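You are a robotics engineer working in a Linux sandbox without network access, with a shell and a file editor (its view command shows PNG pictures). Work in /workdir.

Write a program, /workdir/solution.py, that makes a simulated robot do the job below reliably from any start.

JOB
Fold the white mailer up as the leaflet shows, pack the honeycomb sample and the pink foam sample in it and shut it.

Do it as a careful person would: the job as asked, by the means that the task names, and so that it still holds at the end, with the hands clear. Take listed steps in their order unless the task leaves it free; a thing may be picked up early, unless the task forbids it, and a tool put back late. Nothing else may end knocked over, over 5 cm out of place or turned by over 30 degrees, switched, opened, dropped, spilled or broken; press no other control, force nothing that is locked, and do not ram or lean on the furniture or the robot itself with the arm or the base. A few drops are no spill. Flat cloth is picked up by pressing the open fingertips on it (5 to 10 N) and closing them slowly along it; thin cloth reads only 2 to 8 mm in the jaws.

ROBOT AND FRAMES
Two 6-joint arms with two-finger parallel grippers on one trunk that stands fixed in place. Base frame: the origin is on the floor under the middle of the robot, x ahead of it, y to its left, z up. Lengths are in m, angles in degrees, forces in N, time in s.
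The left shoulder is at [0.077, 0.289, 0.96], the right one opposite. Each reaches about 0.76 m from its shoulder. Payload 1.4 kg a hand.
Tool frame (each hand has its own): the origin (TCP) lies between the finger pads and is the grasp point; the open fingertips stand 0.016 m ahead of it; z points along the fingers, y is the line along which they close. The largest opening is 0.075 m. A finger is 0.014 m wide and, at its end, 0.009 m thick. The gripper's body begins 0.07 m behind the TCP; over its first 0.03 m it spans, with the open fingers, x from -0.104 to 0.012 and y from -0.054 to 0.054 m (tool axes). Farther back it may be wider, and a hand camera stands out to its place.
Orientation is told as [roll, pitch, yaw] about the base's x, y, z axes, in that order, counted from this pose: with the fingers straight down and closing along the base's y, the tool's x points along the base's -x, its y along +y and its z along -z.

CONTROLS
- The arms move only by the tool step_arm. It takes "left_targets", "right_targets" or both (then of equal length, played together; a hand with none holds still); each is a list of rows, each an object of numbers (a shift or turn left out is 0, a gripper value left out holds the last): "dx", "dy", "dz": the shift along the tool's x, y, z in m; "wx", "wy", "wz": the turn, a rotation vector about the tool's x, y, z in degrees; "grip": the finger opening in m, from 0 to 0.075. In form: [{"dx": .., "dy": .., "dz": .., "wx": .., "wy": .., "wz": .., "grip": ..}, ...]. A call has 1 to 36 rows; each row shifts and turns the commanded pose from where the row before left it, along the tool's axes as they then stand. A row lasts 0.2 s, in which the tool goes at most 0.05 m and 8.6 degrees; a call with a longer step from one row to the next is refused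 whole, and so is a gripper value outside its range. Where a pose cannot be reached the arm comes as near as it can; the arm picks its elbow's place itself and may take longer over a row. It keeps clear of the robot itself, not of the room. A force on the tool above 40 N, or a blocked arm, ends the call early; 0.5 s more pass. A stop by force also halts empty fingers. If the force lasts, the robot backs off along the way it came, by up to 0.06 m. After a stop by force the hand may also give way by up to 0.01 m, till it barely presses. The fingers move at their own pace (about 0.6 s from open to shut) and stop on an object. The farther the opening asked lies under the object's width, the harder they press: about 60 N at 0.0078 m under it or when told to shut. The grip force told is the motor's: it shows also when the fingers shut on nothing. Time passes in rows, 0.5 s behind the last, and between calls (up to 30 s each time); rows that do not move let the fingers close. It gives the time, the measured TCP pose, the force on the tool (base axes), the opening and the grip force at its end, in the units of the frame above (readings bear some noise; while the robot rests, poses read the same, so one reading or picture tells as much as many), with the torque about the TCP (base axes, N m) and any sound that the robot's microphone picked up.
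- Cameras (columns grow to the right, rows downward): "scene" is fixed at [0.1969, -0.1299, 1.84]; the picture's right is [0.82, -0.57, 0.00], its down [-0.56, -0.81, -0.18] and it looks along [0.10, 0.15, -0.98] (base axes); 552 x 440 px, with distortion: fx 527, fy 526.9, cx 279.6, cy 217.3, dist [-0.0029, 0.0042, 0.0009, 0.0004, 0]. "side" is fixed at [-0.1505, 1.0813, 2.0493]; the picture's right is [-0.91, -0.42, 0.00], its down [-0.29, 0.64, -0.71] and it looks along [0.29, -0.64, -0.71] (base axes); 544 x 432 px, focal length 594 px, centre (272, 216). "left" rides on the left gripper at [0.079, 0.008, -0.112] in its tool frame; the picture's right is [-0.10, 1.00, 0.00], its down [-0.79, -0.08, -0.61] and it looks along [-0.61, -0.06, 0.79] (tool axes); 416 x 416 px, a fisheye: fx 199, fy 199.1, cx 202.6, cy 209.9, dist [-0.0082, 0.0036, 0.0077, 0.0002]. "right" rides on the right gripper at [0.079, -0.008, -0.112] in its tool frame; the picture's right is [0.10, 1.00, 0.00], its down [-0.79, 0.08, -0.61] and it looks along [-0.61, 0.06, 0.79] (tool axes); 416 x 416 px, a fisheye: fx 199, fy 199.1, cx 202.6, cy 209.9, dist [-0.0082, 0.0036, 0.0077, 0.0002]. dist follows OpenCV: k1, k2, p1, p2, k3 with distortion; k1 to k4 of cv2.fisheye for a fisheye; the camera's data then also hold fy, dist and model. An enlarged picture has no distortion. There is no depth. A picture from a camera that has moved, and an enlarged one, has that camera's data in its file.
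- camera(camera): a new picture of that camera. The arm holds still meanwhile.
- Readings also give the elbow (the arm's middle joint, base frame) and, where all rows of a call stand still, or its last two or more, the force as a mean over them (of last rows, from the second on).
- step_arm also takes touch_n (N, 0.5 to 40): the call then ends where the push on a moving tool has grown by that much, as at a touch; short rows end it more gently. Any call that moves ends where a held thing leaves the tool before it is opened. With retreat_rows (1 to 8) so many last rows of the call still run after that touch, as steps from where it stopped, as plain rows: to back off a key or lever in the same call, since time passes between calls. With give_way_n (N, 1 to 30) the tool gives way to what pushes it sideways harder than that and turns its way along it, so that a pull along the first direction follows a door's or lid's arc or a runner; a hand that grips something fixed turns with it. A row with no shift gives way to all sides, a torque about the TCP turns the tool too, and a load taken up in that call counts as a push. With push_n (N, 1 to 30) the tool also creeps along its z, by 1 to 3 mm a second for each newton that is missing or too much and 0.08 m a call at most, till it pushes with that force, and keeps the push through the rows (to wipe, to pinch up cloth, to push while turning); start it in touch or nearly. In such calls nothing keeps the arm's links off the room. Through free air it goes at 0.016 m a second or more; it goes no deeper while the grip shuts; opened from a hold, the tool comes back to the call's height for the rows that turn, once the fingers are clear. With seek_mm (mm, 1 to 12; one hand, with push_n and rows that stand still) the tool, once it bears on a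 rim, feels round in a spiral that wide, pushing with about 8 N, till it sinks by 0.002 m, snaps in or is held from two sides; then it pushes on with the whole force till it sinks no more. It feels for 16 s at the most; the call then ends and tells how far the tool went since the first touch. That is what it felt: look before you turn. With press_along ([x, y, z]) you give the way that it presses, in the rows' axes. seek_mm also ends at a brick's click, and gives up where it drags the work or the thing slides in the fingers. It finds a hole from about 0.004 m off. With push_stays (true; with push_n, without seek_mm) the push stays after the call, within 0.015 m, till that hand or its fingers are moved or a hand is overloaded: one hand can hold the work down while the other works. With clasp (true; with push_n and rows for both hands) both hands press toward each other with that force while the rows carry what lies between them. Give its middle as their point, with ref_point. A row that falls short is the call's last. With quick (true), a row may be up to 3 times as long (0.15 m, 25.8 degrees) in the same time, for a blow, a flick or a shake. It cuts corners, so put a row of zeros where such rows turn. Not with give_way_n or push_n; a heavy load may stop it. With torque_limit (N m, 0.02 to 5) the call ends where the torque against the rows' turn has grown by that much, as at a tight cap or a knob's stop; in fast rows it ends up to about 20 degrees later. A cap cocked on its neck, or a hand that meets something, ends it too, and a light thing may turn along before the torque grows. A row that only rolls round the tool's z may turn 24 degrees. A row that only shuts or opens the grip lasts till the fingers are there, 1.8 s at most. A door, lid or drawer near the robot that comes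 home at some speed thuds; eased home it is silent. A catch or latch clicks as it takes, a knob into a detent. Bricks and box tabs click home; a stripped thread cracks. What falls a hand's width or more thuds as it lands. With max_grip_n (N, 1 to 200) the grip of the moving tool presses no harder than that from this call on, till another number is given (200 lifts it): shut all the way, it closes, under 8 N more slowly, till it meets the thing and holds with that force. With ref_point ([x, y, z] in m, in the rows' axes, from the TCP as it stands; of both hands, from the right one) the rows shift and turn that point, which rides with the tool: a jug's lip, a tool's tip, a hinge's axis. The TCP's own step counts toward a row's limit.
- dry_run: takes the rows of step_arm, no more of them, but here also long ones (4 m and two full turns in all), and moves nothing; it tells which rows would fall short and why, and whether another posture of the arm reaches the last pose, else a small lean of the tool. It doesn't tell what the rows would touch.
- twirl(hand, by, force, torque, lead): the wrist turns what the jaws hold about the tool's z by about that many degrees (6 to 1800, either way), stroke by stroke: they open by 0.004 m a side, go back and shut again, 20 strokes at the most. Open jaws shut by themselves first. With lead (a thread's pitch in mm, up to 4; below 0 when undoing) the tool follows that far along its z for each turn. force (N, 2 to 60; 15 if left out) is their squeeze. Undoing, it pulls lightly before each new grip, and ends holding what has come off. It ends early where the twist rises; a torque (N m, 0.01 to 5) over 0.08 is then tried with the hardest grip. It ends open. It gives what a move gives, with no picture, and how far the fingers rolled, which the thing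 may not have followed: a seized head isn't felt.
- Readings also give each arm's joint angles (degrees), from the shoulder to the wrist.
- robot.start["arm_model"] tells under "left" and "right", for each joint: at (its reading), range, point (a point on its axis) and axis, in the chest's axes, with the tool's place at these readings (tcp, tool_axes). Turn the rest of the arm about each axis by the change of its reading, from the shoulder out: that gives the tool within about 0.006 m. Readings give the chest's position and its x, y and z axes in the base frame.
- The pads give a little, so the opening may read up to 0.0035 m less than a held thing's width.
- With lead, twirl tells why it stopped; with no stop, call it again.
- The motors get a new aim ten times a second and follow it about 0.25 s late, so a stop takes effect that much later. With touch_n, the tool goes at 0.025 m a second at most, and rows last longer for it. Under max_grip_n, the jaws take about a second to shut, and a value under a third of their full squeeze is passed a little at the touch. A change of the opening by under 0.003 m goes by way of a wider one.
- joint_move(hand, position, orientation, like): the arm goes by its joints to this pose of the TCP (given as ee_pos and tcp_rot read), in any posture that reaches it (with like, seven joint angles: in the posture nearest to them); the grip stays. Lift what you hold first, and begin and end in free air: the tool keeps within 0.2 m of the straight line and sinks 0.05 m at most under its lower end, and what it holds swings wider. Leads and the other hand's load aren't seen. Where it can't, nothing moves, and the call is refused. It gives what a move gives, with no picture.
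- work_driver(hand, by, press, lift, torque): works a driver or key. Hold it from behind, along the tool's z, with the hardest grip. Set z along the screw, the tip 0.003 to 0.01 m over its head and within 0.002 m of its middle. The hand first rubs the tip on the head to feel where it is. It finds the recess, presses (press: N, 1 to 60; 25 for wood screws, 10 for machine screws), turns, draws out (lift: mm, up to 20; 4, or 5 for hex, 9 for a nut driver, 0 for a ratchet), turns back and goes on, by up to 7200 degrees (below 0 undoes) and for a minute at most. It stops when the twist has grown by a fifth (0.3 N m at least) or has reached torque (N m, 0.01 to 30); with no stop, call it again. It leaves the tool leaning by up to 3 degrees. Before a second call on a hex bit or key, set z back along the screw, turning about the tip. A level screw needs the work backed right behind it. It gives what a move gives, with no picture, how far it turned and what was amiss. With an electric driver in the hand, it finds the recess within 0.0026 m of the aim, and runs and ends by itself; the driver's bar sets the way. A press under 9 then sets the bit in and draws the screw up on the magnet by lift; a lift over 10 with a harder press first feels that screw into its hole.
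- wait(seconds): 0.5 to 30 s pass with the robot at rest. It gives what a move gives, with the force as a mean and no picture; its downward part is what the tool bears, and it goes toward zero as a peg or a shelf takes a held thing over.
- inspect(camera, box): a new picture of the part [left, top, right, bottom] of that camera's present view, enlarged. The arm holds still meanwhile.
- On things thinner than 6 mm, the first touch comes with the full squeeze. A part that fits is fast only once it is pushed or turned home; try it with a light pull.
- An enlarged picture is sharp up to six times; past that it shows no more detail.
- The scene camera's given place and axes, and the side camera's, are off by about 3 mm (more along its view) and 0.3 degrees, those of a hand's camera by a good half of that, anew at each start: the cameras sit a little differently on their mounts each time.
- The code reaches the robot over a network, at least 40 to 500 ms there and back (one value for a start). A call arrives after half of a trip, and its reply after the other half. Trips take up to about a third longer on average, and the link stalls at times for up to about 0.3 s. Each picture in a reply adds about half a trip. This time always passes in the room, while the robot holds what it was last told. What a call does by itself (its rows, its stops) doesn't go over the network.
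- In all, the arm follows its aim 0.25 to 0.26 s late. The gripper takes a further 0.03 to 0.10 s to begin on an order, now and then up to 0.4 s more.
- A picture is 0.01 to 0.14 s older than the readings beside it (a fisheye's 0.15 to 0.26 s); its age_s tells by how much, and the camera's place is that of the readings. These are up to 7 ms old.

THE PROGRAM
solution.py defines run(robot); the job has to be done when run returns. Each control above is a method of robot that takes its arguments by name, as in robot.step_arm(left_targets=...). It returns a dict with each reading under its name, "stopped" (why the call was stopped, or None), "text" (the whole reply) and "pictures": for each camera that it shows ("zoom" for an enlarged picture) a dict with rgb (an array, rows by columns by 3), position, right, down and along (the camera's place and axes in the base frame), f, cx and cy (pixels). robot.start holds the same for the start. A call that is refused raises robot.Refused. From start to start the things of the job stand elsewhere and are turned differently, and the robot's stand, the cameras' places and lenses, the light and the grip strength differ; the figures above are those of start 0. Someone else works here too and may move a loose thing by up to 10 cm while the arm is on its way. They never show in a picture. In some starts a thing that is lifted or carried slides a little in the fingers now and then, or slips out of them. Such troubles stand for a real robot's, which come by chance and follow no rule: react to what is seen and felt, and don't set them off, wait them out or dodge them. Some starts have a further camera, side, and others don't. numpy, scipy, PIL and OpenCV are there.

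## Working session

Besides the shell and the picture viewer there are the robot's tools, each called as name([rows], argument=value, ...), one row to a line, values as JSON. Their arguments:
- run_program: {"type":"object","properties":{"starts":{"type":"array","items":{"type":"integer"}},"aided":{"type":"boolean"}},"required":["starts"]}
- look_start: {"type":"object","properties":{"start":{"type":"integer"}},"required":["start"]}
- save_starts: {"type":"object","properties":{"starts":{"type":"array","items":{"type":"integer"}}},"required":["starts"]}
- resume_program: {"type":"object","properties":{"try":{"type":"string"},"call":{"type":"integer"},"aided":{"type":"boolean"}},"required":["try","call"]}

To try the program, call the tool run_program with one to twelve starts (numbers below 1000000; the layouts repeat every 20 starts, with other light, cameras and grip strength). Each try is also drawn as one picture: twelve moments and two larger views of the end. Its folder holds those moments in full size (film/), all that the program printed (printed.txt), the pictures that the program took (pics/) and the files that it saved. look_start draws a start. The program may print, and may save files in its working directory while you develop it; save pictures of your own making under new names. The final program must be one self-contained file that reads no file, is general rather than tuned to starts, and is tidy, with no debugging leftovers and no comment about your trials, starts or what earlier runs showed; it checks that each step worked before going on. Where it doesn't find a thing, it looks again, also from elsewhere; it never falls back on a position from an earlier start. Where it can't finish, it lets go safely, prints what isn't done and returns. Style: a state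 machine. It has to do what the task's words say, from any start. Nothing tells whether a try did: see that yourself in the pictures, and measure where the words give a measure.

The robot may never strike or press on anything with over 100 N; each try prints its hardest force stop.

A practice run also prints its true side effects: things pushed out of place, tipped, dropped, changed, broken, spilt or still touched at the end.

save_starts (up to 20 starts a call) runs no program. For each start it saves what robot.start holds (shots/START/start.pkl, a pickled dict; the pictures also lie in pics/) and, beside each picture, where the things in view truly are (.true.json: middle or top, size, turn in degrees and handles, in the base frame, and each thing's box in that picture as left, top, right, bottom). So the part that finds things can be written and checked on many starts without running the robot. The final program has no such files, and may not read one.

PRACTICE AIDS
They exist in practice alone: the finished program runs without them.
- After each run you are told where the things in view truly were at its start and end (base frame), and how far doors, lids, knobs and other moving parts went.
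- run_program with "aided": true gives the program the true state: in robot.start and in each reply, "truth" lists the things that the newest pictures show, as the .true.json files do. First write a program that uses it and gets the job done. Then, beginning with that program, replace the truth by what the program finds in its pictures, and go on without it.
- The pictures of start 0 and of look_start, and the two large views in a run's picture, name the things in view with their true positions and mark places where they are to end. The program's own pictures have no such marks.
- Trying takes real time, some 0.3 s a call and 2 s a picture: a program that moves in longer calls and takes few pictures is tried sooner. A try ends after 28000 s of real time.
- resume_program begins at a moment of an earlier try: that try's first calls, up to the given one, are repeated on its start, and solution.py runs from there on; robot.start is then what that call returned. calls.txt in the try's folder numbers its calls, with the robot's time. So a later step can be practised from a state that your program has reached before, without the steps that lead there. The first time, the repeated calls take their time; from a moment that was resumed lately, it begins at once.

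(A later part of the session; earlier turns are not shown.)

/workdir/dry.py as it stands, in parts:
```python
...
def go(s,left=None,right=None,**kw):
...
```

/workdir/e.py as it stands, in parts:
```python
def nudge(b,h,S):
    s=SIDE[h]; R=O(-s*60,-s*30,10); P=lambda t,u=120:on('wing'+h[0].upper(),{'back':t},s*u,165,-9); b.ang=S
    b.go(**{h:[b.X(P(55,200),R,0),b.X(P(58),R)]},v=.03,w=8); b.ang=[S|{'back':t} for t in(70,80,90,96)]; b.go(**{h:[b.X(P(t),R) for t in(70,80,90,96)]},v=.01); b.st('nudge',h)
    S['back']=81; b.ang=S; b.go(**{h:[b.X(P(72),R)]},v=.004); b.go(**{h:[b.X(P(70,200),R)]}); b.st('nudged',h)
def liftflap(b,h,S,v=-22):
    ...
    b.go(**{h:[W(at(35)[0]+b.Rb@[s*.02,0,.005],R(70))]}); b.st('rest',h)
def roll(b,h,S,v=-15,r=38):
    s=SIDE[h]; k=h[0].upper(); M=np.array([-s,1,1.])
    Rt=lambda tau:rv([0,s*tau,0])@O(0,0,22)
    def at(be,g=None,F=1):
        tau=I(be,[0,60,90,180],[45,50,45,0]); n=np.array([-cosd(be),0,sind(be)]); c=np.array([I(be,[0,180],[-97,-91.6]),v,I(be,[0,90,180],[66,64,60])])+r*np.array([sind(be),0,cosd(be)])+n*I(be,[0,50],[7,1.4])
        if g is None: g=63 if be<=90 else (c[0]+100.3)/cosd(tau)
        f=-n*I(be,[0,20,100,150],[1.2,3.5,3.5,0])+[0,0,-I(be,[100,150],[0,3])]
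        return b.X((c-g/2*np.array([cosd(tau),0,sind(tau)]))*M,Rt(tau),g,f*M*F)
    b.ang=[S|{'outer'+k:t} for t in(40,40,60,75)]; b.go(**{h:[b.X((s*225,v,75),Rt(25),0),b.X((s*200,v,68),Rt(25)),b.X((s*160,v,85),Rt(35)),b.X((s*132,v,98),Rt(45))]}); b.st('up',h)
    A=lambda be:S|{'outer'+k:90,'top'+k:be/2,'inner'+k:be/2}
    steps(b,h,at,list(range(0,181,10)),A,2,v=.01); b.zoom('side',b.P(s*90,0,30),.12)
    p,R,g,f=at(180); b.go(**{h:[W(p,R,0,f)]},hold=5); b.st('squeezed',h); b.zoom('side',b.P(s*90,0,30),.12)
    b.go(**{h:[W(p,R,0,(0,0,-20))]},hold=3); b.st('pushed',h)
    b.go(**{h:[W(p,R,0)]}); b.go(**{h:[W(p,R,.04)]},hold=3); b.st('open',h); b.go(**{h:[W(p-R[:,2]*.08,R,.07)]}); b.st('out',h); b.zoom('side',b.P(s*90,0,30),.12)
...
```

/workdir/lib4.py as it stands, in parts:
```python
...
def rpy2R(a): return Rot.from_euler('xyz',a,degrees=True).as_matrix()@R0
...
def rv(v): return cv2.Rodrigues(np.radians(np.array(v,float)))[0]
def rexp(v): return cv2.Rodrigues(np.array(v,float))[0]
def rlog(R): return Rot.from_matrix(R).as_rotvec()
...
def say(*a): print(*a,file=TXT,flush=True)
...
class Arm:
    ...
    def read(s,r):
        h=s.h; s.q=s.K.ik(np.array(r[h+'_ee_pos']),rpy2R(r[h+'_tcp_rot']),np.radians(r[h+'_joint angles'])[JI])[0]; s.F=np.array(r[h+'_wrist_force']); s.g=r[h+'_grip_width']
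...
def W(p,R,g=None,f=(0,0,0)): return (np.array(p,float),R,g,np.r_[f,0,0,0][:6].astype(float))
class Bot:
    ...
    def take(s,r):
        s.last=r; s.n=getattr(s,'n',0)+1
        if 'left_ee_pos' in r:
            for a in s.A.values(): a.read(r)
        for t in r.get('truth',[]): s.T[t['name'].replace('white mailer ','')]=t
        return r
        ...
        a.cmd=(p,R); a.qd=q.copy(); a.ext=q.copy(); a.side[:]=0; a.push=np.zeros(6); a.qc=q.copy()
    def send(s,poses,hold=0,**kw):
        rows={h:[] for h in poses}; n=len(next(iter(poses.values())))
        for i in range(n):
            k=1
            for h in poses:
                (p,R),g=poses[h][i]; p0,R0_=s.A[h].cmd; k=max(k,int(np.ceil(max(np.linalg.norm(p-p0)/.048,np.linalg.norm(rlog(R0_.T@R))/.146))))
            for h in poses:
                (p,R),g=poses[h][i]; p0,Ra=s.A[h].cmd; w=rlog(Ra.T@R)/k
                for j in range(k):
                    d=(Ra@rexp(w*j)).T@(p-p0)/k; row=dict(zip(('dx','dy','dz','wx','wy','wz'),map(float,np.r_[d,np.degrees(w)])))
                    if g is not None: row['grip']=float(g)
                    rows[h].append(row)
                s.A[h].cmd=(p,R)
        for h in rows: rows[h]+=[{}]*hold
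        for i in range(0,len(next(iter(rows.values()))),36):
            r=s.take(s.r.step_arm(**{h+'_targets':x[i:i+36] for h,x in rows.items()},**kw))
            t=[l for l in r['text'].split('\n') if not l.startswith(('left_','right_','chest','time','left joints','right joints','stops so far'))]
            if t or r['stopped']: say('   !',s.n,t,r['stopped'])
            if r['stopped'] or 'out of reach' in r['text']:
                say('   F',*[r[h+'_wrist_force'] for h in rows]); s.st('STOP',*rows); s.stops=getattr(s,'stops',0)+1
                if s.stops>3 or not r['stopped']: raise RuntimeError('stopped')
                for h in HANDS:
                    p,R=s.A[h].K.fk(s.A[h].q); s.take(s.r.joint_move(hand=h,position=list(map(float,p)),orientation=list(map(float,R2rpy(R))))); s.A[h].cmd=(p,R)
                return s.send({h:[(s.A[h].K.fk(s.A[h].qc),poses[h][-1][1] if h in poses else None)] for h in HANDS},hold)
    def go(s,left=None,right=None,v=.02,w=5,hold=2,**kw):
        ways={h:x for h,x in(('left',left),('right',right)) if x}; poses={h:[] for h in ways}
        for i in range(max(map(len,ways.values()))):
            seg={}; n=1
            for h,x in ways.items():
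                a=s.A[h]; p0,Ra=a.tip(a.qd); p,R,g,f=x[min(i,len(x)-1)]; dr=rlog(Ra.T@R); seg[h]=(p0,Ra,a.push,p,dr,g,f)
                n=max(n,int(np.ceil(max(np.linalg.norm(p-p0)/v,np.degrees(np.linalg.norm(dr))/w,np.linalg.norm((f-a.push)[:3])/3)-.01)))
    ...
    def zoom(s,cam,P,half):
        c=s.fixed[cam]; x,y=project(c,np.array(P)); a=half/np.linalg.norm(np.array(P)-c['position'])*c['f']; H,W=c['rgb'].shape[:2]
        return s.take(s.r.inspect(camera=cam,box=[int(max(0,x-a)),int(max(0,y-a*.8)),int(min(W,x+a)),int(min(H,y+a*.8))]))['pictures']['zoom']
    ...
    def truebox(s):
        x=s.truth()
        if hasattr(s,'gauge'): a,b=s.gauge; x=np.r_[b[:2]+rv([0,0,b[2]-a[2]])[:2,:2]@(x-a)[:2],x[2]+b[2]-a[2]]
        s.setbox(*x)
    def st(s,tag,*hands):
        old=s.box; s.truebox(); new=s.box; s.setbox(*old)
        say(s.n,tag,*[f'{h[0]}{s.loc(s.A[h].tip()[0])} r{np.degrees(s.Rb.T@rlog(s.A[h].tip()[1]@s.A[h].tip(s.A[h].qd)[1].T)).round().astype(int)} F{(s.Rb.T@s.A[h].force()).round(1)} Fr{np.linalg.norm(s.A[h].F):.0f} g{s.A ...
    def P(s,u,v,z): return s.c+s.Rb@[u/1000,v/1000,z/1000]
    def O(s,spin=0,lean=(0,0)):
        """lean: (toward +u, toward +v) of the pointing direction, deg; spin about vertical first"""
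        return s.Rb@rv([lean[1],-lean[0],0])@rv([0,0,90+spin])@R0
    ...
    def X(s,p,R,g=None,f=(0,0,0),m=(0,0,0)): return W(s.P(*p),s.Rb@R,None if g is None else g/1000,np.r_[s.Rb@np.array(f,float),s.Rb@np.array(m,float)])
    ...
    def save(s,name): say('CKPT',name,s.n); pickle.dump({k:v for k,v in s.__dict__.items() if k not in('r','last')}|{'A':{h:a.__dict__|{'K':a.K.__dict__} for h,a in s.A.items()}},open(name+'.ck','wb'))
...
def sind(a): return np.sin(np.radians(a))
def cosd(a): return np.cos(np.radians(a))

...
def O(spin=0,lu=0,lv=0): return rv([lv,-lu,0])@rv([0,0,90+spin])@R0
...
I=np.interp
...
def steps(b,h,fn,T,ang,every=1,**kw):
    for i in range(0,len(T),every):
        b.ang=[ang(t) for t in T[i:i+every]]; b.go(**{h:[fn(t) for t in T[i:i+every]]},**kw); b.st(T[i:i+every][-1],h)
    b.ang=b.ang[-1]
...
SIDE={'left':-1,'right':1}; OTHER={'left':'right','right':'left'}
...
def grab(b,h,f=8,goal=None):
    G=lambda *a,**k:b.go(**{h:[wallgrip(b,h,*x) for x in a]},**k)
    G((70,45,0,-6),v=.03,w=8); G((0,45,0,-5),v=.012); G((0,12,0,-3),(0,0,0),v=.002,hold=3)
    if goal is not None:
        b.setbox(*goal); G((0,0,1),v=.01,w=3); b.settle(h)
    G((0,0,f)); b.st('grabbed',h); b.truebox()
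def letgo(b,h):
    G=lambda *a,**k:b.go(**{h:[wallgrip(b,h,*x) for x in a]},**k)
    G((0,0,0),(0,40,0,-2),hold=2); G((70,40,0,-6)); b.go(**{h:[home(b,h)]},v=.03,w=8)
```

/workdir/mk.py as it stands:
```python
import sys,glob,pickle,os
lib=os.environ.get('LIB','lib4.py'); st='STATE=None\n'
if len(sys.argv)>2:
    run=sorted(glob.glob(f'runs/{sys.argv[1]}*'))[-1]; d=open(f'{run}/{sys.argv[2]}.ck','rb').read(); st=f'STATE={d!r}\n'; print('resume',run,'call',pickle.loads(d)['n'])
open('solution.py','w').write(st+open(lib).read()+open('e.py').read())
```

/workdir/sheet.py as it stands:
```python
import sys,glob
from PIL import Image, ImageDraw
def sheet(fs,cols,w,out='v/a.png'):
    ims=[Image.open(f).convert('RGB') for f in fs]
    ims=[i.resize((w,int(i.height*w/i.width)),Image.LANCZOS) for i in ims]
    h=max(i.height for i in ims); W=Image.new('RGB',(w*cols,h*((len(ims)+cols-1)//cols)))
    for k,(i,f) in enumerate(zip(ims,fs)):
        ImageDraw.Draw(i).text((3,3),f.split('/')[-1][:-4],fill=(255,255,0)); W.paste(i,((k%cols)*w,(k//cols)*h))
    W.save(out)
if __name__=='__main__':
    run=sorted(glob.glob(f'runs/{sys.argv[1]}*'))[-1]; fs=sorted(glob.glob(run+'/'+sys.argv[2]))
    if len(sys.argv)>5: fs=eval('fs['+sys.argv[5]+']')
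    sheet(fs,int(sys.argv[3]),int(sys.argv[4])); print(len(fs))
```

resume_program(try="038_start19", call=156, aided=true)

```text
start 19: the program ran to its end; ended at 547 s after 47 calls; force stops 0; side effects: mailer front is still touched; picture: runs/039_start19/film.png
truly, at the start (base frame, m): white mailer middle [0.319, 0.122, 0.741], turned -91.0 degrees; honeycomb sample middle [0.42, -0.144, 0.749], turned 72.0 degrees; white mailer inside top [0.323, 0.122, 0.743], turned -91.0 degrees; pink foam sample middle [0.605, -0.082, 0.748], turned 38.0 degrees; white mailer front wall middle [0.238, 0.123, 0.741], turned to -0.0 degrees (shut 90.0, open 0.0); white mailer back wall middle [0.4, 0.121, 0.741], turned to -0.0 degrees (shut 90.0, open 0.0); white mailer left outer wall middle [0.32, 0.25, 0.741], turned to -0.0 degrees (shut 90.0, open 0.0); white mailer left front ear middle [0.241, 0.24, 0.741], turned to -0.0 degrees (shut 90.0, open 0.0); white mailer right outer wall middle [0.318, -0.006, 0.741], turned to -0.0 degrees (shut 90.0, open 0.0); white mailer left back ear middle [0.4, 0.238, 0.741], turned to 0.0 degrees (shut 90.0, open 0.0); white mailer right front ear middle [0.238, 0.005, 0.741], turned to -0.0 degrees (shut 90.0, open 0.0); white mailer left wall top middle [0.321, 0.283, 0.741], turned to -0.0 degrees (shut 90.0, open 0.0); white mailer right back ear middle [0.397, 0.004, 0.741], turned to 0.0 degrees (shut 90.0, open 0.0); white mailer right wall top middle [0.317, -0.039, 0.741], turned to -0.0 degrees (shut 90.0, open 0.0); white mailer lid middle [0.48, 0.12, 0.741], turned to -0.0 degrees (shut 90.0, open 0.0); white mailer left inner wall middle [0.321, 0.315, 0.741], turned to -0.0 degrees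 (shut 90.0, open 0.0)
truly, at the end (base frame, m): white mailer middle [0.381, 0.199, 0.742], turned -83.0 degrees; honeycomb sample middle [0.42, -0.144, 0.749], turned 72.0 degrees; white mailer inside top [0.385, 0.2, 0.743], turned -83.0 degrees; pink foam sample middle [0.605, -0.082, 0.748], turned 38.0 degrees; white mailer right front ear middle [0.364, 0.1, 0.769], turned to 85.7 degrees (shut 90.0, open 0.0); white mailer front wall middle [0.33, 0.193, 0.771], turned to 90.6 degrees (shut 90.0, open 0.0); white mailer left inner wall middle [0.367, 0.306, 0.804], turned to 69.4 degrees (shut 90.0, open 0.0); white mailer left front ear middle [0.34, 0.29, 0.769], turned to 89.4 degrees (shut 90.0, open 0.0); white mailer left wall top middle [0.364, 0.333, 0.791], turned to 38.9 degrees (shut 90.0, open 0.0); white mailer right back ear middle [0.426, 0.107, 0.773], turned to 84.3 degrees (shut 90.0, open 0.0); white mailer right outer wall middle [0.396, 0.072, 0.742], turned to 0.5 degrees (shut 90.0, open 0.0); white mailer left outer wall middle [0.366, 0.315, 0.765], turned to 51.8 degrees (shut 90.0, open 0.0); white mailer left back ear middle [0.403, 0.301, 0.773], turned to 80.5 degrees (shut 90.0, open 0.0); white mailer right wall top middle [0.4, 0.04, 0.742], turned to 0.7 degrees (shut 90.0, open 0.0); white mailer left lid wing middle [0.436, 0.315, 0.849], turned to 1.4 degrees (shut 90.0, open 0.0); white mailer back wall middle [0.437, 0.206, 0.771], turned to 80.2 degrees (shut 90.0, open 0.0)
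truly, parts that move: white mailer front wall turns from 90 (shut) to 0 (open) degrees: -0 at the start, -0 to 92.7 on the way, 90.6 at the end; white mailer back wall turns from 90 (shut) to 0 (open) degrees: -0 at the start, -0 to 92.7 on the way, 80.2 at the end; white mailer left outer wall turns from 90 (shut) to 0 (open) degrees: -0 at the start, -0 to 90.4 on the way, 51.8 at the end; white mailer left front ear turns from 90 (shut) to 0 (open) degrees: -0 at the start, -1.1 to 150.2 on the way, 89.4 at the end; white mailer right outer wall turns from 90 (shut) to 0 (open) degrees: -0 at the start, -0 to 0.6 on the way, 0.5 at the end; white mailer left back ear turns from 90 (shut) to 0 (open) degrees: 0 at the start, -3.7 to 135.3 on the way, 80.5 at the end; white mailer right front ear turns from 90 (shut) to 0 (open) degrees: -0 at the start, -1.1 to 143.9 on the way, 85.7 at the end; white mailer left wall top turns from 90 (shut) to 0 (open) degrees: -0 at the start, -0 to 76 on the way, 38.9 at the end
```

```bash
cd /workdir && cat runs/039*/log.txt | cut -c1-200; python sheet.py 039 'pics/*zoom.png' 3 450
```

```text
162 grabbed r[ 57.4 -54.1  29.3] r[-1 -1  0] F[ 0.2 -0.2  9.7] Fr11 g2.4 front=90 back=67 fearL=90 bearL=80 fearR=86 bearR=84 | box [-1.4 -3. ] 0.3 
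164 nudge l[-121.9   52.3  112.3] r[1 1 0] F[ 0.1  0.8 -0.9] Fr5 g0.1 front=93 back=93 fearL=90 bearL=80 fearR=86 bearR=84 lid=2 wingL=9 | box [ 0.1 -1. ] 0.5 2
166 nudged l[-202.2   97.4  106.1] r[0 0 0] F[-1.  -0.7  1.2] Fr5 g0.1 front=90 back=81 fearL=90 bearL=80 fearR=86 bearR=84 | box [ 0.1 -0.7] 0.5 
169 hover l[-233.4  -22.7    5.2] r[0 0 0] F[-0.   0.  -0.8] Fr2 g0.1 front=90 back=81 fearL=90 bearL=80 fearR=86 bearR=84 | box [ 0.2 -0.7] 0.5 
170 down l[-233.1  -23.2   -0.7] r[0 0 0] F[ 0.1 -0.1  4. ] Fr8 g0.1 front=90 back=81 fearL=90 bearL=80 fearR=86 bearR=84 | box [ 0.4 -0.7] 0.5 
171 slide l[-230.8  -23.3   -0.1] r[0 0 0] F[-3.9 -0.   4.5] Fr6 g0.1 front=90 back=81 fearL=90 bearL=80 fearR=86 bearR=84 | box [ 0.4 -0.7] 0.5 
172 slide l[-230.6  -23.4   -0.1] r[0 0 0] F[-4.2 -0.2  4. ] Fr7 g0.1 front=90 back=81 fearL=90 bearL=80 fearR=86 bearR=84 | box [ 0.4 -0.7] 0.5 
173 slide l[-227.6  -23.6    0. ] r[0 0 0] F[-5.3  0.1  3.4] Fr9 g0.1 front=90 back=81 fearL=90 bearL=80 fearR=86 bearR=84 | box [ 0.4 -0.7] 0.5 
174 slide l[-227.5  -23.5   -0.1] r[0 0 0] F[-5.8 -0.1  3. ] Fr8 g0.1 front=90 back=81 fearL=90 bearL=80 fearR=86 bearR=84 | box [ 0.5 -0.7] 0.5 
175 35 l[-189.3  -21.7   80. ] r[ 0 -2  0] F[-2.3  0.6  0.8] Fr5 g0.1 front=91 back=81 outerL=26 fearL=90 bearL=80 fearR=86 topL=23 bearR=84 innerL=14 | box [ 0.5 -0.8] 0.6 
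176 85 l[-102.5  -31.5  115.3] r[-2  0  0] F[-1.   0.7 -0.5] Fr2 g0.1 front=92 back=79 outerL=82 fearL=90 bearL=87 fearR=86 topL=16 bearR=84 innerL=7 | box [ 0.7 -0.9] 0.7 1
178 rest l[-216.7  -24.7   85.3] r[0 0 0] F[ 0.  -0.  -0.3] Fr4 g0.1 front=91 back=79 outerL=39 fearL=90 bearL=80 fearR=86 topL=9 bearR=84 | box [ 0.7 -0.7] 0.5 
179 up l[-134.3  -15.2   93.4] r[-1  1  0] F[ 0.3  0.2 -1.8] Fr1 g0.1 front=91 back=78 outerL=68 fearL=90 bearL=83 fearR=86 topL=10 bearR=84 innerL=2 | box [ 0.8 -0.8] 0.5 
180 10 l[-114.1  -19.1   82.3] r[-1 -1  0] F[-1.7 -0.6  0.5] Fr3 g63.1 front=91 back=78 outerL=88 fearL=90 bearL=89 fearR=86 topL=15 bearR=84 innerL=5 | box [ 0.8 -0.7] 0.5 
181 30 l[-97.8 -20.9  75.1] r[-1 -1  0] F[-3.2 -0.7  2.6] Fr2 g62.7 front=91 back=78 outerL=90 fearL=90 bearL=90 fearR=86 topL=23 bearR=84 innerL=11 | box [ 0.7 -0.8] 0.5 
182 50 l[-85.6 -20.4  64.7] r[-1 -1 -1] F[-2.8 -1.6  3.4] Fr4 g62.8 front=91 back=78 outerL=90 fearL=90 bearL=90 fearR=86 topL=40 bearR=84 innerL=13 | box [ 0.8 -0.8] 0.5 
183 70 l[-80.2 -19.7  54.6] r[-1  0  0] F[-2.8 -1.6  4.7] Fr3 g63.2 front=91 back=78 outerL=90 fearL=90 bearL=91 fearR=86 topL=50 bearR=84 innerL=20 | box [ 0.9 -0.7] 0.5 
184 90 l[-80.  -20.5  38.3] r[-1  0  0] F[-1.4 -0.9  4.1] Fr5 g63.0 front=91 back=78 outerL=90 fearL=90 bearL=93 fearR=86 topL=68 bearR=84 innerL=29 | box [ 0.9 -0.7] 0.5 
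185 110 l[-81.8 -19.   33. ] r[-1  0  0] F[-1.1 -1.1  5. ] Fr1 g52.3 front=91 back=78 outerL=88 fearL=90 bearL=92 fearR=86 topL=76 bearR=84 innerL=41 | box [ 0.9 -0.7] 0.4 
186 130 l[-84.1 -19.   27.2] r[-1  0  0] F[-0.4 -0.6  4.5] Fr3 g40.4 front=91 back=79 outerL=88 fearL=90 bearL=89 fearR=86 topL=74 bearR=84 innerL=64 | box [ 0.9 -0.8] 0.5 
187 150 l[-86.9 -19.6  22.3] r[-1  0  0] F[-0.1 -0.2  2.7] Fr2 g28.8 front=91 back=79 outerL=88 fearL=90 bearL=89 fearR=86 topL=71 bearR=84 innerL=83 | box [ 0.9 -0.7] 0.4 
   ! 188 ['stopped in row 4 (left hand): the held thing left the tool; the commanded pose is now the measured one'] stopped in row 4 (left hand): the held thing left the tool; the commanded pose is no
   F [1.1, -0.9, -0.2]
188 STOP l[-92.2 -19.   20.9] r[-1 -2  0] F[-0.2 -1.3  7.6] Fr1 g19.3 front=91 back=79 outerL=89 fearL=89 bearL=89 fearR=86 topL=66 bearR=84 innerL=100 | box [ 1.1 -0.7] 0.5 
191 170 l[-92.2 -19.6  20.6] r[-1  0  0] F[0.2 0.  1.8] Fr3 g16.3 front=91 back=80 outerL=90 fearL=89 bearL=89 fearR=86 topL=63 bearR=84 innerL=107 | box [ 0.9 -0.8] 0.5 
   ! 192 ['stopped in row 3 (left hand): the held thing left the tool; the commanded pose is now the measured one'] stopped in row 3 (left hand): the held thing left the tool; the commanded pose is no
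   F [-0.4, -0.6, -0.4]
192 STOP l[-95.4 -19.9  20.1] r[-1  0  0] F[ 0.2 -0.   1.7] Fr1 g10.7 front=91 back=80 outerL=90 fearL=90 bearL=90 fearR=86 topL=62 bearR=84 innerL=116 | box [ 0.8 -0.7] 0.5 
195 180 l[-95.  -20.8  18.3] r[-1  0  0] F[0.3 0.3 0.4] Fr3 g10.3 front=91 back=80 outerL=90 fearL=90 bearL=90 fearR=86 topL=63 bearR=84 innerL=116 | box [ 0.9 -0.8] 0.5 
197 squeezed l[-95.3 -20.9  18.2] r[-1  0  0] F[0.2 0.3 0.4] Fr3 g8.5 front=91 back=80 outerL=90 fearL=90 bearL=90 fearR=86 topL=63 bearR=84 innerL=116 | box [ 0.9 -0.8] 0.5 
199 pushed l[-96.1 -24.1  16.3] r[-2  0  0] F[ 0.2  0.3 17.9] Fr20 g8.5 front=91 back=80 outerL=90 fearL=90 bearL=90 fearR=86 topL=63 bearR=84 innerL=116 | box [ 0.8 -0.8] 0.5 
201 open l[-94.3 -20.1  18.9] r[-1  0  0] F[ 0.4 -0.7 -0.2] Fr1 g40.4 front=91 back=80 outerL=89 fearL=89 bearL=89 fearR=86 topL=59 bearR=84 innerL=100 | box [ 0.8 -0.8] 0.5 
202 out l[-95.9 -44.   96.6] r[1 0 0] F[-0.1  0.6 -1. ] Fr3 g70.3 front=91 back=80 outerL=52 fearL=89 bearL=80 fearR=86 topL=39 bearR=84 innerL=69 | box [ 0.5 -1. ] 0.6 
3
```

View /workdir/v/a.png

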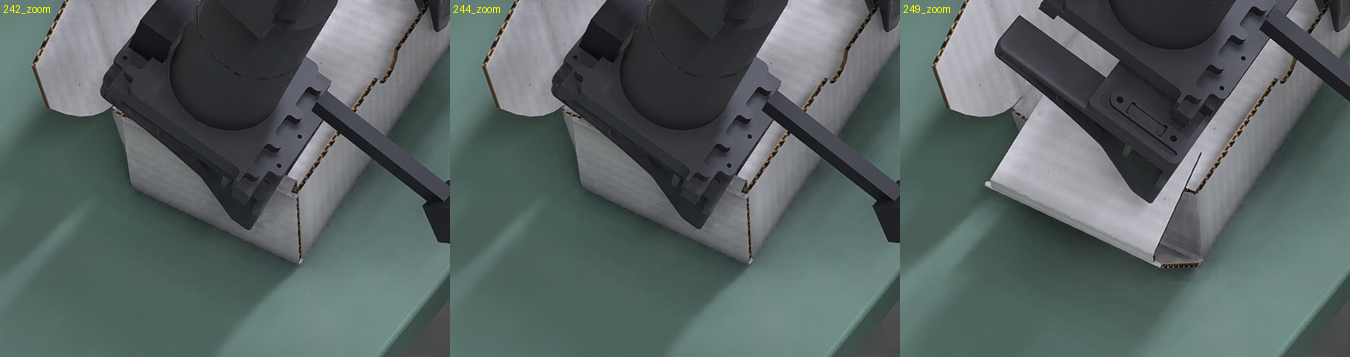

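```bash
cd /workdir && python - <<'EOF'
s=open('lib4.py').read()
i=s.index('    def send('); j=s.index('    def go(')
s=s[:i]+'''    def send(s,poses,hold=0,**kw):
        n=len(next(iter(poses.values()))); i=0; stops=0
        while i<n:
            rows={h:[] for h in poses}; src=[]
            while i<n:
                k=1
                for h in poses:
                    (p,R),g=poses[h][i]; p0,R0_=s.A[h].cmd; k=max(k,int(np.ceil(max(np.linalg.norm(p-p0)/.048,np.linalg.norm(rlog(R0_.T@R))/.146))))
                if src and len(src)+k+(hold if i==n-1 else 0)>36: break
                for h in poses:
                    (p,R),g=poses[h][i]; p0,Ra=s.A[h].cmd; w=rlog(Ra.T@R)/k
                    for j in range(k):
                        d=(Ra@rexp(w*j)).T@(p-p0)/k; row=dict(zip(('dx','dy','dz','wx','wy','wz'),map(float,np.r_[d,np.degrees(w)])))
                        if g is not None: row['grip']=float(g)
                        rows[h].append(row)
                    s.A[h].cmd=(p,R)
                src+=[i]*k; i+=1
            if i==n:
                for h in rows: rows[h]+=[{}]*hold
            r=s.take(s.r.step_arm(**{h+'_targets':x for h,x in rows.items()},**kw))
            t=[l for l in r['text'].split('\\n') if not l.startswith(('left_','right_','chest','time','left joints','right joints','stops so far'))]
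            if t: say('   !',s.n,t)
            if 'out of reach' in r['text']: raise RuntimeError('reach')
            if r['stopped']:
                s.st('STOP',*HANDS); stops+=1
                if stops>4: raise RuntimeError('stopped')
                for h in rows: s.A[h].cmd=(np.array(r[h+'_ee_pos']),rpy2R(r[h+'_tcp_rot']))
                i=src[min(int(r['stopped'].split()[3]),len(src))-1]
'''+s[j:]
open('lib4.py','w').write(s)
s=open('e.py').read()
i=s.index('def roll(')
s=s[:i]+'''def roll(b,h,S,v=-15):
    s=SIDE[h]; k=h[0].upper(); M=np.array([-s,1,1.])
    Rt=lambda tau:rv([0,s*tau,0])@O(0,0,22)
    def at(be,g=None,F=1):
        tau=I(be,[0,60,110,150],[40,35,15,0]); n=np.array([-cosd(be),0,sind(be)]); r=I(be,[0,100,140,180],[16,16,27,45]); t=min(90,be*.8)
        c=np.array([-98.4+6.8*sind(t),v,60.2+6.8*cosd(t)])+r*np.array([sind(be),0,cosd(be)])+n*I(be,[0,50],[6,1.4])
        if g is None: g=I(be,[0,140,150,160,170,180],[28,28,25,22,16,10])
        f=-n*I(be,[0,20,100,150],[2,7,7,0])+[0,0,-I(be,[0,20,60,100,150],[0,3,1,1,8])]
        return b.X((c-g/2*np.array([cosd(tau),0,sind(tau)]))*M,Rt(tau),g,f*M*F)
    b.ang=[S|{'outer'+k:t} for t in(40,40,60,75)]; b.go(**{h:[b.X((s*225,v,75),Rt(25),0),b.X((s*200,v,68),Rt(25)),b.X((s*160,v,70),Rt(35)),b.X((s*128,v,76),Rt(40))]}); b.st('up',h)
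    A=lambda be:S|{'outer'+k:90,'top'+k:min(90,be*.8),'inner'+k:be-min(90,be*.8)}
    steps(b,h,at,list(range(0,181,10)),A,2,v=.005); b.zoom('side',b.P(s*90,0,30),.12)
    p,R,g,f=at(180); b.go(**{h:[W(p,R,0,f)]},hold=5); b.st('squeezed',h)
    b.go(**{h:[W(p,R,0)]}); b.go(**{h:[W(p,R,.04)]},hold=3); b.st('open',h); b.go(**{h:[W(p-R[:,2]*.08,R,.07)]}); b.st('out',h); b.zoom('side',b.P(s*90,0,30),.12)
def run(robot):
    b=Bot(robot); S={'front':90,'back':66,'fearL':90,'fearR':85,'bearL':81,'bearR':83}; b.ang=S
    grab(b,'right',10); nudge(b,'left',S); liftflap(b,'left',S); b.save('flap'); roll(b,'left',S)
'''
open('e.py','w').write(s)
EOF
python dry.py 038 ears | cut -c1-200 | grep -v shank | head -50;  python mk.py 038 ears
```

```text
resume runs/038_start19 call 156
```

resume_program(try="038_start19", call=156, aided=true)

```text
start 19: the program ran to its end; ended at 540 s after 41 calls; force stops 0; side effects: mailer front is still touched; picture: runs/040_start19/film.png
truly, at the start (base frame, m): white mailer middle [0.319, 0.122, 0.741], turned -91.0 degrees; honeycomb sample middle [0.42, -0.144, 0.749], turned 72.0 degrees; white mailer inside top [0.323, 0.122, 0.743], turned -91.0 degrees; pink foam sample middle [0.605, -0.082, 0.748], turned 38.0 degrees; white mailer front wall middle [0.238, 0.123, 0.741], turned to -0.0 degrees (shut 90.0, open 0.0); white mailer back wall middle [0.4, 0.121, 0.741], turned to -0.0 degrees (shut 90.0, open 0.0); white mailer left outer wall middle [0.32, 0.25, 0.741], turned to -0.0 degrees (shut 90.0, open 0.0); white mailer left front ear middle [0.241, 0.24, 0.741], turned to -0.0 degrees (shut 90.0, open 0.0); white mailer right outer wall middle [0.318, -0.006, 0.741], turned to -0.0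 degrees (shut 90.0, open 0.0); white mailer left back ear middle [0.4, 0.238, 0.741], turned to 0.0 degrees (shut 90.0, open 0.0); white mailer right front ear middle [0.238, 0.005, 0.741], turned to -0.0 degrees (shut 90.0, open 0.0); white mailer left wall top middle [0.321, 0.283, 0.741], turned to -0.0 degrees (shut 90.0, open 0.0); white mailer right back ear middle [0.397, 0.004, 0.741], turned to 0.0 degrees (shut 90.0, open 0.0); white mailer right wall top middle [0.317, -0.039, 0.741], turned to -0.0 degrees (shut 90.0, open 0.0); white mailer lid middle [0.48, 0.12, 0.741], turned to -0.0 degrees (shut 90.0, open 0.0); white mailer left inner wall middle [0.321, 0.315, 0.741], turned to -0.0 degrees (shut 90.0, open 0.0)
truly, at the end (base frame, m): white mailer middle [0.38, 0.203, 0.744], turned -83.0 degrees; honeycomb sample middle [0.42, -0.144, 0.749], turned 72.0 degrees; white mailer inside top [0.384, 0.203, 0.745], turned -83.0 degrees; pink foam sample middle [0.605, -0.082, 0.748], turned 38.0 degrees; white mailer right front ear middle [0.364, 0.103, 0.77], turned to 85.7 degrees (shut 90.0, open 0.0); white mailer left inner wall middle [0.368, 0.309, 0.809], turned to 68.9 degrees (shut 90.0, open 0.0); white mailer front wall middle [0.33, 0.196, 0.773], turned to 90.3 degrees (shut 90.0, open 0.0); white mailer left front ear middle [0.341, 0.293, 0.773], turned to 89.8 degrees (shut 90.0, open 0.0); white mailer left wall top middle [0.365, 0.336, 0.796], turned to 39.0 degrees (shut 90.0, open 0.0); white mailer right outer wall middle [0.396, 0.076, 0.742], turned to 1.1 degrees (shut 90.0, open 0.0); white mailer right back ear middle [0.427, 0.11, 0.773], turned to 84.3 degrees (shut 90.0, open 0.0); white mailer left outer wall middle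 [0.367, 0.318, 0.769], turned to 51.8 degrees (shut 90.0, open 0.0); white mailer left back ear middle [0.403, 0.304, 0.777], turned to 80.5 degrees (shut 90.0, open 0.0); white mailer right wall top middle [0.4, 0.043, 0.742], turned to 0.7 degrees (shut 90.0, open 0.0); white mailer left lid wing middle [0.439, 0.317, 0.852], turned to 1.4 degrees (shut 90.0, open 0.0); white mailer back wall middle [0.437, 0.209, 0.772], turned to 79.2 degrees (shut 90.0, open 0.0)
truly, parts that move: white mailer front wall turns from 90 (shut) to 0 (open) degrees: -0 at the start, -0 to 92.7 on the way, 90.3 at the end; white mailer back wall turns from 90 (shut) to 0 (open) degrees: -0 at the start, -0 to 92.7 on the way, 79.2 at the end; white mailer left outer wall turns from 90 (shut) to 0 (open) degrees: -0 at the start, -0 to 90.5 on the way, 51.8 at the end; white mailer left front ear turns from 90 (shut) to 0 (open) degrees: -0 at the start, -0 to 90.1 on the way, 89.8 at the end; white mailer right outer wall turns from 90 (shut) to 0 (open) degrees: -0 at the start, -0 to 1.1 on the way, 1.1 at the end; white mailer left back ear turns from 90 (shut) to 0 (open) degrees: 0 at the start, 0 to 92.4 on the way, 80.5 at the end; white mailer right front ear turns from 90 (shut) to 0 (open) degrees: -0 at the start, -0 to 85.8 on the way, 85.7 at the end; white mailer left wall top turns from 90 (shut) to 0 (open) degrees: -0 at the start, -11.3 to 76.7 on the way, 39 at the end
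```

```bash
cd /workdir && cat runs/040*/log.txt | sed 's/ fear[LR]=[0-9]*//g; s/ bearR=[0-9]*//; s/| box.*//' | tail -n +10 | cut -c1-200; python sheet.py 040 'pics/*zoom.png' 3 450
```

```text
177 85 l[-100.5  -31.7  114.8] r[-2  0  0] F[-0.6  0.5 -0.3] Fr3 g0.1 front=91 back=79 outerL=88 bearL=89 topL=6 innerL=6 
179 rest l[-217.8  -23.3   86. ] r[0 0 0] F[-0.  -0.6  1.3] Fr2 g0.1 front=91 back=79 outerL=42 bearL=80 
CKPT flap 179
180 up l[-132.3  -10.7   87.2] r[1 0 1] F[-4.  -2.8  6.2] Fr8 g0.1 front=91 back=77 outerL=80 bearL=86 topL=-11 innerL=-12 
181 10 l[-103.3  -17.1   77.9] r[ 0 -2 -1] F[-2.8  0.3  2.7] Fr5 g28.0 front=92 back=77 outerL=90 bearL=90 topL=10 innerL=8 
182 30 l[-92.7 -19.3  73.2] r[-1 -2 -1] F[-3.2  0.8  4.7] Fr6 g28.0 front=92 back=77 outerL=90 bearL=90 topL=27 innerL=12 
183 50 l[-87.7 -19.1  68.6] r[-1 -2  0] F[-3.   0.2  6.7] Fr5 g28.1 front=92 back=77 outerL=90 bearL=91 topL=43 innerL=12 
184 70 l[-85.6 -18.5  62.4] r[-1 -1  0] F[-0.9  0.5  6.6] Fr6 g28.2 front=92 back=78 outerL=90 bearL=92 topL=57 innerL=18 
185 90 l[-89.1 -18.6  54.8] r[-1  0  0] F[0.7 0.7 5.6] Fr4 g28.1 front=91 back=78 outerL=87 bearL=88 topL=77 innerL=30 
186 110 l[-87.8 -20.6  49.1] r[-1  0  0] F[ 1.7 -0.3  8. ] Fr5 g28.4 front=91 back=78 outerL=87 bearL=89 topL=75 innerL=48 
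187 130 l[-89.1 -24.7  34.3] r[-2  0  0] F[2.  1.  2.2] Fr3 g28.3 front=91 back=78 outerL=88 bearL=89 topL=70 innerL=82 
188 150 l[-84.5 -27.4  24.5] r[-3 -1  0] F[1.1 0.3 3.3] Fr4 g25.4 front=91 back=78 outerL=89 bearL=89 topL=68 innerL=90 
   ! 189 ['stopped in row 6 (left hand): the held thing left the tool; the commanded pose is now the measured one']
189 STOP l[-89.3 -23.   14.5] r[-2 -1  0] F[0.7 0.6 3.8] Fr3 g16.1 r[ 60.6 -49.8  31.8] r[-1 -1  0] F[ 2.1 -0.8 13.1] Fr4 g2.6 front=91 back=79 outerL=90 bearL=89 topL=64 innerL=107 
190 170 l[-89.6 -23.7  13.7] r[-2 -1  0] F[0.8 1.2 1.9] Fr7 g16.1 front=91 back=79 outerL=90 bearL=89 topL=64 innerL=107 
191 180 l[-93.6 -24.4   6.7] r[-2 -1  0] F[ 0.9  2.5 -2.1] Fr6 g11.0 front=91 back=80 outerL=90 bearL=90 topL=60 innerL=118 
193 squeezed l[-95.1 -24.7   6.5] r[-2  0  0] F[ 0.5  2.5 -2. ] Fr6 g8.4 front=91 back=80 outerL=90 bearL=90 topL=62 innerL=118 
195 open l[-94.5 -23.5   7.4] r[-1  0  0] F[ 0.6  2.2 -9.2] Fr1 g40.4 front=91 back=80 outerL=89 bearL=89 topL=57 innerL=105 
196 out l[-96.3 -46.   91.9] r[0 0 0] F[-0.3 -0.7  1.8] Fr2 g70.5 front=90 back=79 outerL=52 bearL=80 topL=39 innerL=69 
2
```

```bash
cd /workdir && python - <<'EOF'
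s=open('e.py').read()
s=s.replace("b.X((s*160,v,70),Rt(35)),b.X((s*128,v,76),Rt(40))]","b.X((s*165,v,85),Rt(35)),b.X((s*130,v,98),Rt(45)),b.X((s*114,v,98),Rt(45))]").replace("for t in(40,40,60,75)","for t in(40,40,60,75,88)")
s=s.replace("r=I(be,[0,100,140,180],[16,16,27,45])","r=I(be,[0,100,140,180],[20,20,27,42])").replace("[28,28,25,22,16,10]","[32,32,27,22,16,10]").replace("[2,7,7,0]","[2,5,5,0]").replace("[0,3,1,1,8]","[0,2,1,1,5]")
i=s.index('def run(')
s=s[:i]+'''def earhold(b,h,S):
    s=SIDE[h]; R=O(0,0,33); X=lambda z,g=None,f=0,back=0:b.X(np.array([s*96.5,10,z])-R[:,2]*back,R,g,(0,0,-f)); b.ang=S
    b.go(**{h:[b.X((s*160,-40,110),R,36),X(60,36,0,25)]},v=.03,w=8); b.go(**{h:[X(30,36)]},v=.01); b.st('around',h)
    b.go(**{h:[X(30,0)]},hold=6,max_grip_n=7); b.st('nipped',h); b.go(**{h:[X(20,None,6)]},v=.003); b.st('drag',h); b.go(**{h:[X(10,None,11)]},v=.003); b.st('drag',h)
    b.go(**{h:[X(10,0,11)]},hold=3,max_grip_n=200); b.st('clamped',h); S['front']=S['back']=91
def run(robot):
    b=Bot(robot); S={'front':83,'back':80,'fearL':90,'fearR':85,'bearL':81,'bearR':83,'outerL':42}; b.ang=S; b.truebox()
    letgo(b,'right'); b.truebox(); b.st('free'); earhold(b,'right',S); b.zoom('scene',b.P(90,0,30),.12); b.truebox(); roll(b,'left',S)
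'''
open('e.py','w').write(s)
EOF
python dry.py 040 flap | cut -c1-200 | grep -v '^[0-9]* {[^}]*}\( [lr].shank/[a-zA-Z]*=[-0-9]*@.\)* $' | head -50;  python mk.py 040 flap
```

```text
23 {'l': '123..131 25..31 42..59 -24..-8'} r.shank/fearR=-1@0 r.shank/bearR=0@0 r.body/lid=4@0 r.body/wingR=4@0 l.shank/innerL=-1@1 
329 {'l': '134..135 17..19 47..48 -7..-5'} l.shank/innerL=2@0 r.shank/fearR=-1@0 r.shank/bearR=0@0 r.body/lid=4@0 r.body/wingR=4@0 
329 {'l': '136..136 15..16 49..50 -4..-2'} r.shank/fearR=-1@0 r.shank/bearR=0@0 r.body/lid=4@0 r.body/wingR=4@0 
329 {'l': '137..138 11..13 51..52 -1..1'} r.shank/fearR=-1@0 r.shank/bearR=0@0 r.body/lid=4@0 r.body/wingR=4@0 
329 {'l': '139..140 9..10 53..58 2..3'} r.shank/fearR=-1@0 r.shank/bearR=0@0 r.body/lid=4@0 r.body/wingR=4@0 
329 {'l': '140..141 7..8 63..67 4..6'} r.shank/fearR=-1@0 r.shank/bearR=0@0 r.body/lid=4@0 r.body/wingR=4@0 l.body/tuck=7@1 
329 {'l': '141..141 6..7 72..77 6..8'} l.body/tuck=-1@0 r.shank/fearR=-1@0 r.shank/bearR=0@0 r.body/lid=4@0 r.body/wingR=4@0 
329 {'l': '141..141 6..6 81..86 9..9'} l.body/lid=2@1 l.body/tuck=-1@0 r.shank/fearR=-1@0 r.shank/bearR=0@0 r.body/lid=4@0 r.body/wingR=4@0 l.body/wingL=7@1 
329 {'l': '141..141 5..6 90..94 10..11'} l.body/lid=-1@0 l.body/tuck=-1@0 l.body/wingL=4@0 r.shank/fearR=-1@0 r.shank/bearR=0@0 r.body/lid=4@0 r.body/wingR=4@0 l.shank/outerL=2@1 l.shank/topL=2@1 (56,
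329 {'l': '141..142 2..3 94..94 11..11'} l.shank/outerL=0@1 l.shank/topL=0@1 l.body/lid=6@0 l.body/wingL=6@0 r.shank/fearR=-1@0 r.shank/bearR=0@0 r.body/lid=4@0 r.body/wingR=4@0 l.shank/innerL=2@1 (57
329 {'l': '142..142 0..0 94..94 10..10'} l.shank/outerL=0@0 l.shank/topL=0@0 l.shank/innerL=0@0 l.body/lid=6@0 l.body/wingL=6@0 r.shank/fearR=-1@0 r.shank/bearR=0@0 r.body/lid=4@0 r.body/wingR=4@0 
26 {'l': '142..142 0..0 94..94 10..10'} l.shank/fearL=-1@0 l.shank/outerL=1@0 l.shank/topL=-1@0 l.shank/innerL=0@0 l.body/lid=6@0 l.body/wingL=6@0 r.shank/fearR=-1@0 r.shank/bearR=0@0 r.body/lid=4@0 r
27 {'l': '142..142 0..0 94..94 10..10'} l.shank/fearL=-1@0 l.shank/outerL=1@0 l.shank/topL=-1@0 l.shank/innerL=0@0 l.body/lid=6@0 l.body/wingL=6@0 r.shank/fearR=-1@0 r.shank/bearR=0@0 r.body/lid=4@0 r
27 {'l': '142..142 0..0 94..94 10..10'} l.body/lid=-1@0 l.body/tuck=7@0 l.body/wingL=-1@0 r.shank/fearR=-1@0 r.shank/bearR=0@0 r.body/lid=4@0 r.body/wingR=4@0 
27 {'l': '141..141 21..21 94..94 11..11'} r.shank/fearR=-1@0 r.shank/bearR=0@0 r.body/lid=4@0 r.body/wingR=4@0 (50, 'body', 'wrist', 0)
resume runs/040_start19 call 179
```

resume_program(try="040_start19", call=179, aided=true)

```text
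start 19: the program crashed; ended at 556 s after 25 calls; force stops 5, the hardest at 48 N; side effects: mailer right front ear is still touched; mailer right back ear is still touched; mailer left inner is still touched; picture: runs/041_start19/film.png
truly, at the start (base frame, m): white mailer middle [0.319, 0.122, 0.741], turned -91.0 degrees; honeycomb sample middle [0.42, -0.144, 0.749], turned 72.0 degrees; white mailer inside top [0.323, 0.122, 0.743], turned -91.0 degrees; pink foam sample middle [0.605, -0.082, 0.748], turned 38.0 degrees; white mailer front wall middle [0.238, 0.123, 0.741], turned to -0.0 degrees (shut 90.0, open 0.0); white mailer back wall middle [0.4, 0.121, 0.741], turned to -0.0 degrees (shut 90.0, open 0.0); white mailer left outer wall middle [0.32, 0.25, 0.741], turned to -0.0 degrees (shut 90.0, open 0.0); white mailer left front ear middle [0.241, 0.24, 0.741], turned to -0.0 degrees (shut 90.0, open 0.0); white mailer right outer wall middle [0.318, -0.006, 0.741], turned to -0.0 degrees (shut 90.0, open 0.0); white mailer left back ear middle [0.4, 0.238, 0.741], turned to 0.0 degrees (shut 90.0, open 0.0); white mailer right front ear middle [0.238, 0.005, 0.741], turned to -0.0 degrees (shut 90.0, open 0.0); white mailer left wall top middle [0.321, 0.283, 0.741], turned to -0.0 degrees (shut 90.0, open 0.0); white mailer right back ear middle [0.397, 0.004, 0.741], turned to 0.0 degrees (shut 90.0, open 0.0); white mailer right wall top middle [0.317, -0.039, 0.741], turned to -0.0 degrees (shut 90.0, open 0.0); white mailer lid middle [0.48, 0.12, 0.741], turned to -0.0 degrees (shut 90.0, open 0.0); white mailer left inner wall middle [0.321, 0.315, 0.741], turned to -0.0 degrees (shut 90.0, open 0.0)
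truly, at the end (base frame, m): white mailer middle [0.377, 0.2, 0.741], turned -82.0 degrees; honeycomb sample middle [0.42, -0.144, 0.749], turned 72.0 degrees; white mailer inside top [0.381, 0.2, 0.743], turned -82.0 degrees; pink foam sample middle [0.605, -0.082, 0.748], turned 38.0 degrees; white mailer right back ear middle [0.42, 0.11, 0.771], turned to 90.0 degrees (shut 90.0, open 0.0); white mailer right front ear middle [0.363, 0.102, 0.768], turned to 89.9 degrees (shut 90.0, open 0.0); white mailer left wall top middle [0.363, 0.294, 0.802], turned to 71.2 degrees (shut 90.0, open 0.0); white mailer left inner wall middle [0.367, 0.262, 0.802], turned to 21.2 degrees (shut 90.0, open 0.0); white mailer right outer wall middle [0.395, 0.073, 0.742], turned to 0.6 degrees (shut 90.0, open 0.0); white mailer left front ear middle [0.335, 0.29, 0.768], turned to 90.0 degrees (shut 90.0, open 0.0); white mailer left outer wall middle [0.362, 0.297, 0.771], turned to 89.8 degrees (shut 90.0, open 0.0); white mailer right wall top middle [0.4, 0.041, 0.742], turned to 0.7 degrees (shut 90.0, open 0.0); white mailer left back ear middle [0.393, 0.298, 0.771], turned to 89.5 degrees (shut 90.0, open 0.0); white mailer left lid wing middle [0.417, 0.315, 0.85], turned to 1.4 degrees (shut 90.0, open 0.0); white mailer right lid wing middle [0.449, 0.101, 0.85], turned to -0.0 degrees (shut 90.0, open 0.0); white mailer right inner wall middle [0.404, 0.009, 0.743], turned to -0.0 degrees (shut 90.0, open 0.0)
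truly, parts that move: white mailer front wall turns from 90 (shut) to 0 (open) degrees: -0 at the start, -0 to 92.7 on the way, 92.7 at the end; white mailer back wall turns from 90 (shut) to 0 (open) degrees: -0 at the start, -0 to 92.7 on the way, 87.3 at the end; white mailer left outer wall turns from 90 (shut) to 0 (open) degrees: -0 at the start, -0 to 90.4 on the way, 89.8 at the end; white mailer left front ear turns from 90 (shut) to 0 (open) degrees: -0 at the start, -0 to 90 on the way, 90 at the end; white mailer right outer wall turns from 90 (shut) to 0 (open) degrees: -0 at the start, -0 to 0.7 on the way, 0.6 at the end; white mailer left back ear turns from 90 (shut) to 0 (open) degrees: 0 at the start, 0 to 90 on the way, 89.5 at the end; white mailer right front ear turns from 90 (shut) to 0 (open) degrees: -0 at the start, -0 to 89.9 on the way, 89.9 at the end; white mailer left wall top turns from 90 (shut) to 0 (open) degrees: -0 at the start, -0 to 71.2 on the way, 71.2 at the end
Traceback (most recent call last):
  File "solution.py", line 399, in run
    letgo(b,'right'); b.truebox(); b.st('free'); earhold(b,'right',S); b.zoom('scene',b.P(90,0,30),.12); b.truebox(); roll(b,'left',S)
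                                                                                                                      ~~~~^^^^^^^^^^^^
  File "solution.py", line 389, in roll
    steps(b,h,at,list(range(0,181,10)),A,2,v=.005); b.zoom('side',b.P(s*90,0,30),.12)
    ~~~~~^^^^^^^^^^^^^^^^^^^^^^^^^^^^^^^^^^^^^^^^^
  File "solution.py", line 330, in steps
    b.ang=[ang(t) for t in T[i:i+every]]; b.go(**{h:[fn(t) for t in T[i:i+every]]},**kw); b.st(T[i:i+every][-1],h)
                                          ~~~~^^^^^^^^^^^^^^^^^^^^^^^^^^^^^^^^^^^^^^^^^^
  File "solution.py", line 194, in go
    s.send(poses,hold,**kw)
    ~~~~~~^^^^^^^^^^^^^^^^^
  File "solution.py", line 178, in send
    if stops>4: raise RuntimeError('stopped')
                ^^^^^^^^^^^^^^^^^^^^^^^^^^^^^
RuntimeError: stopped
```

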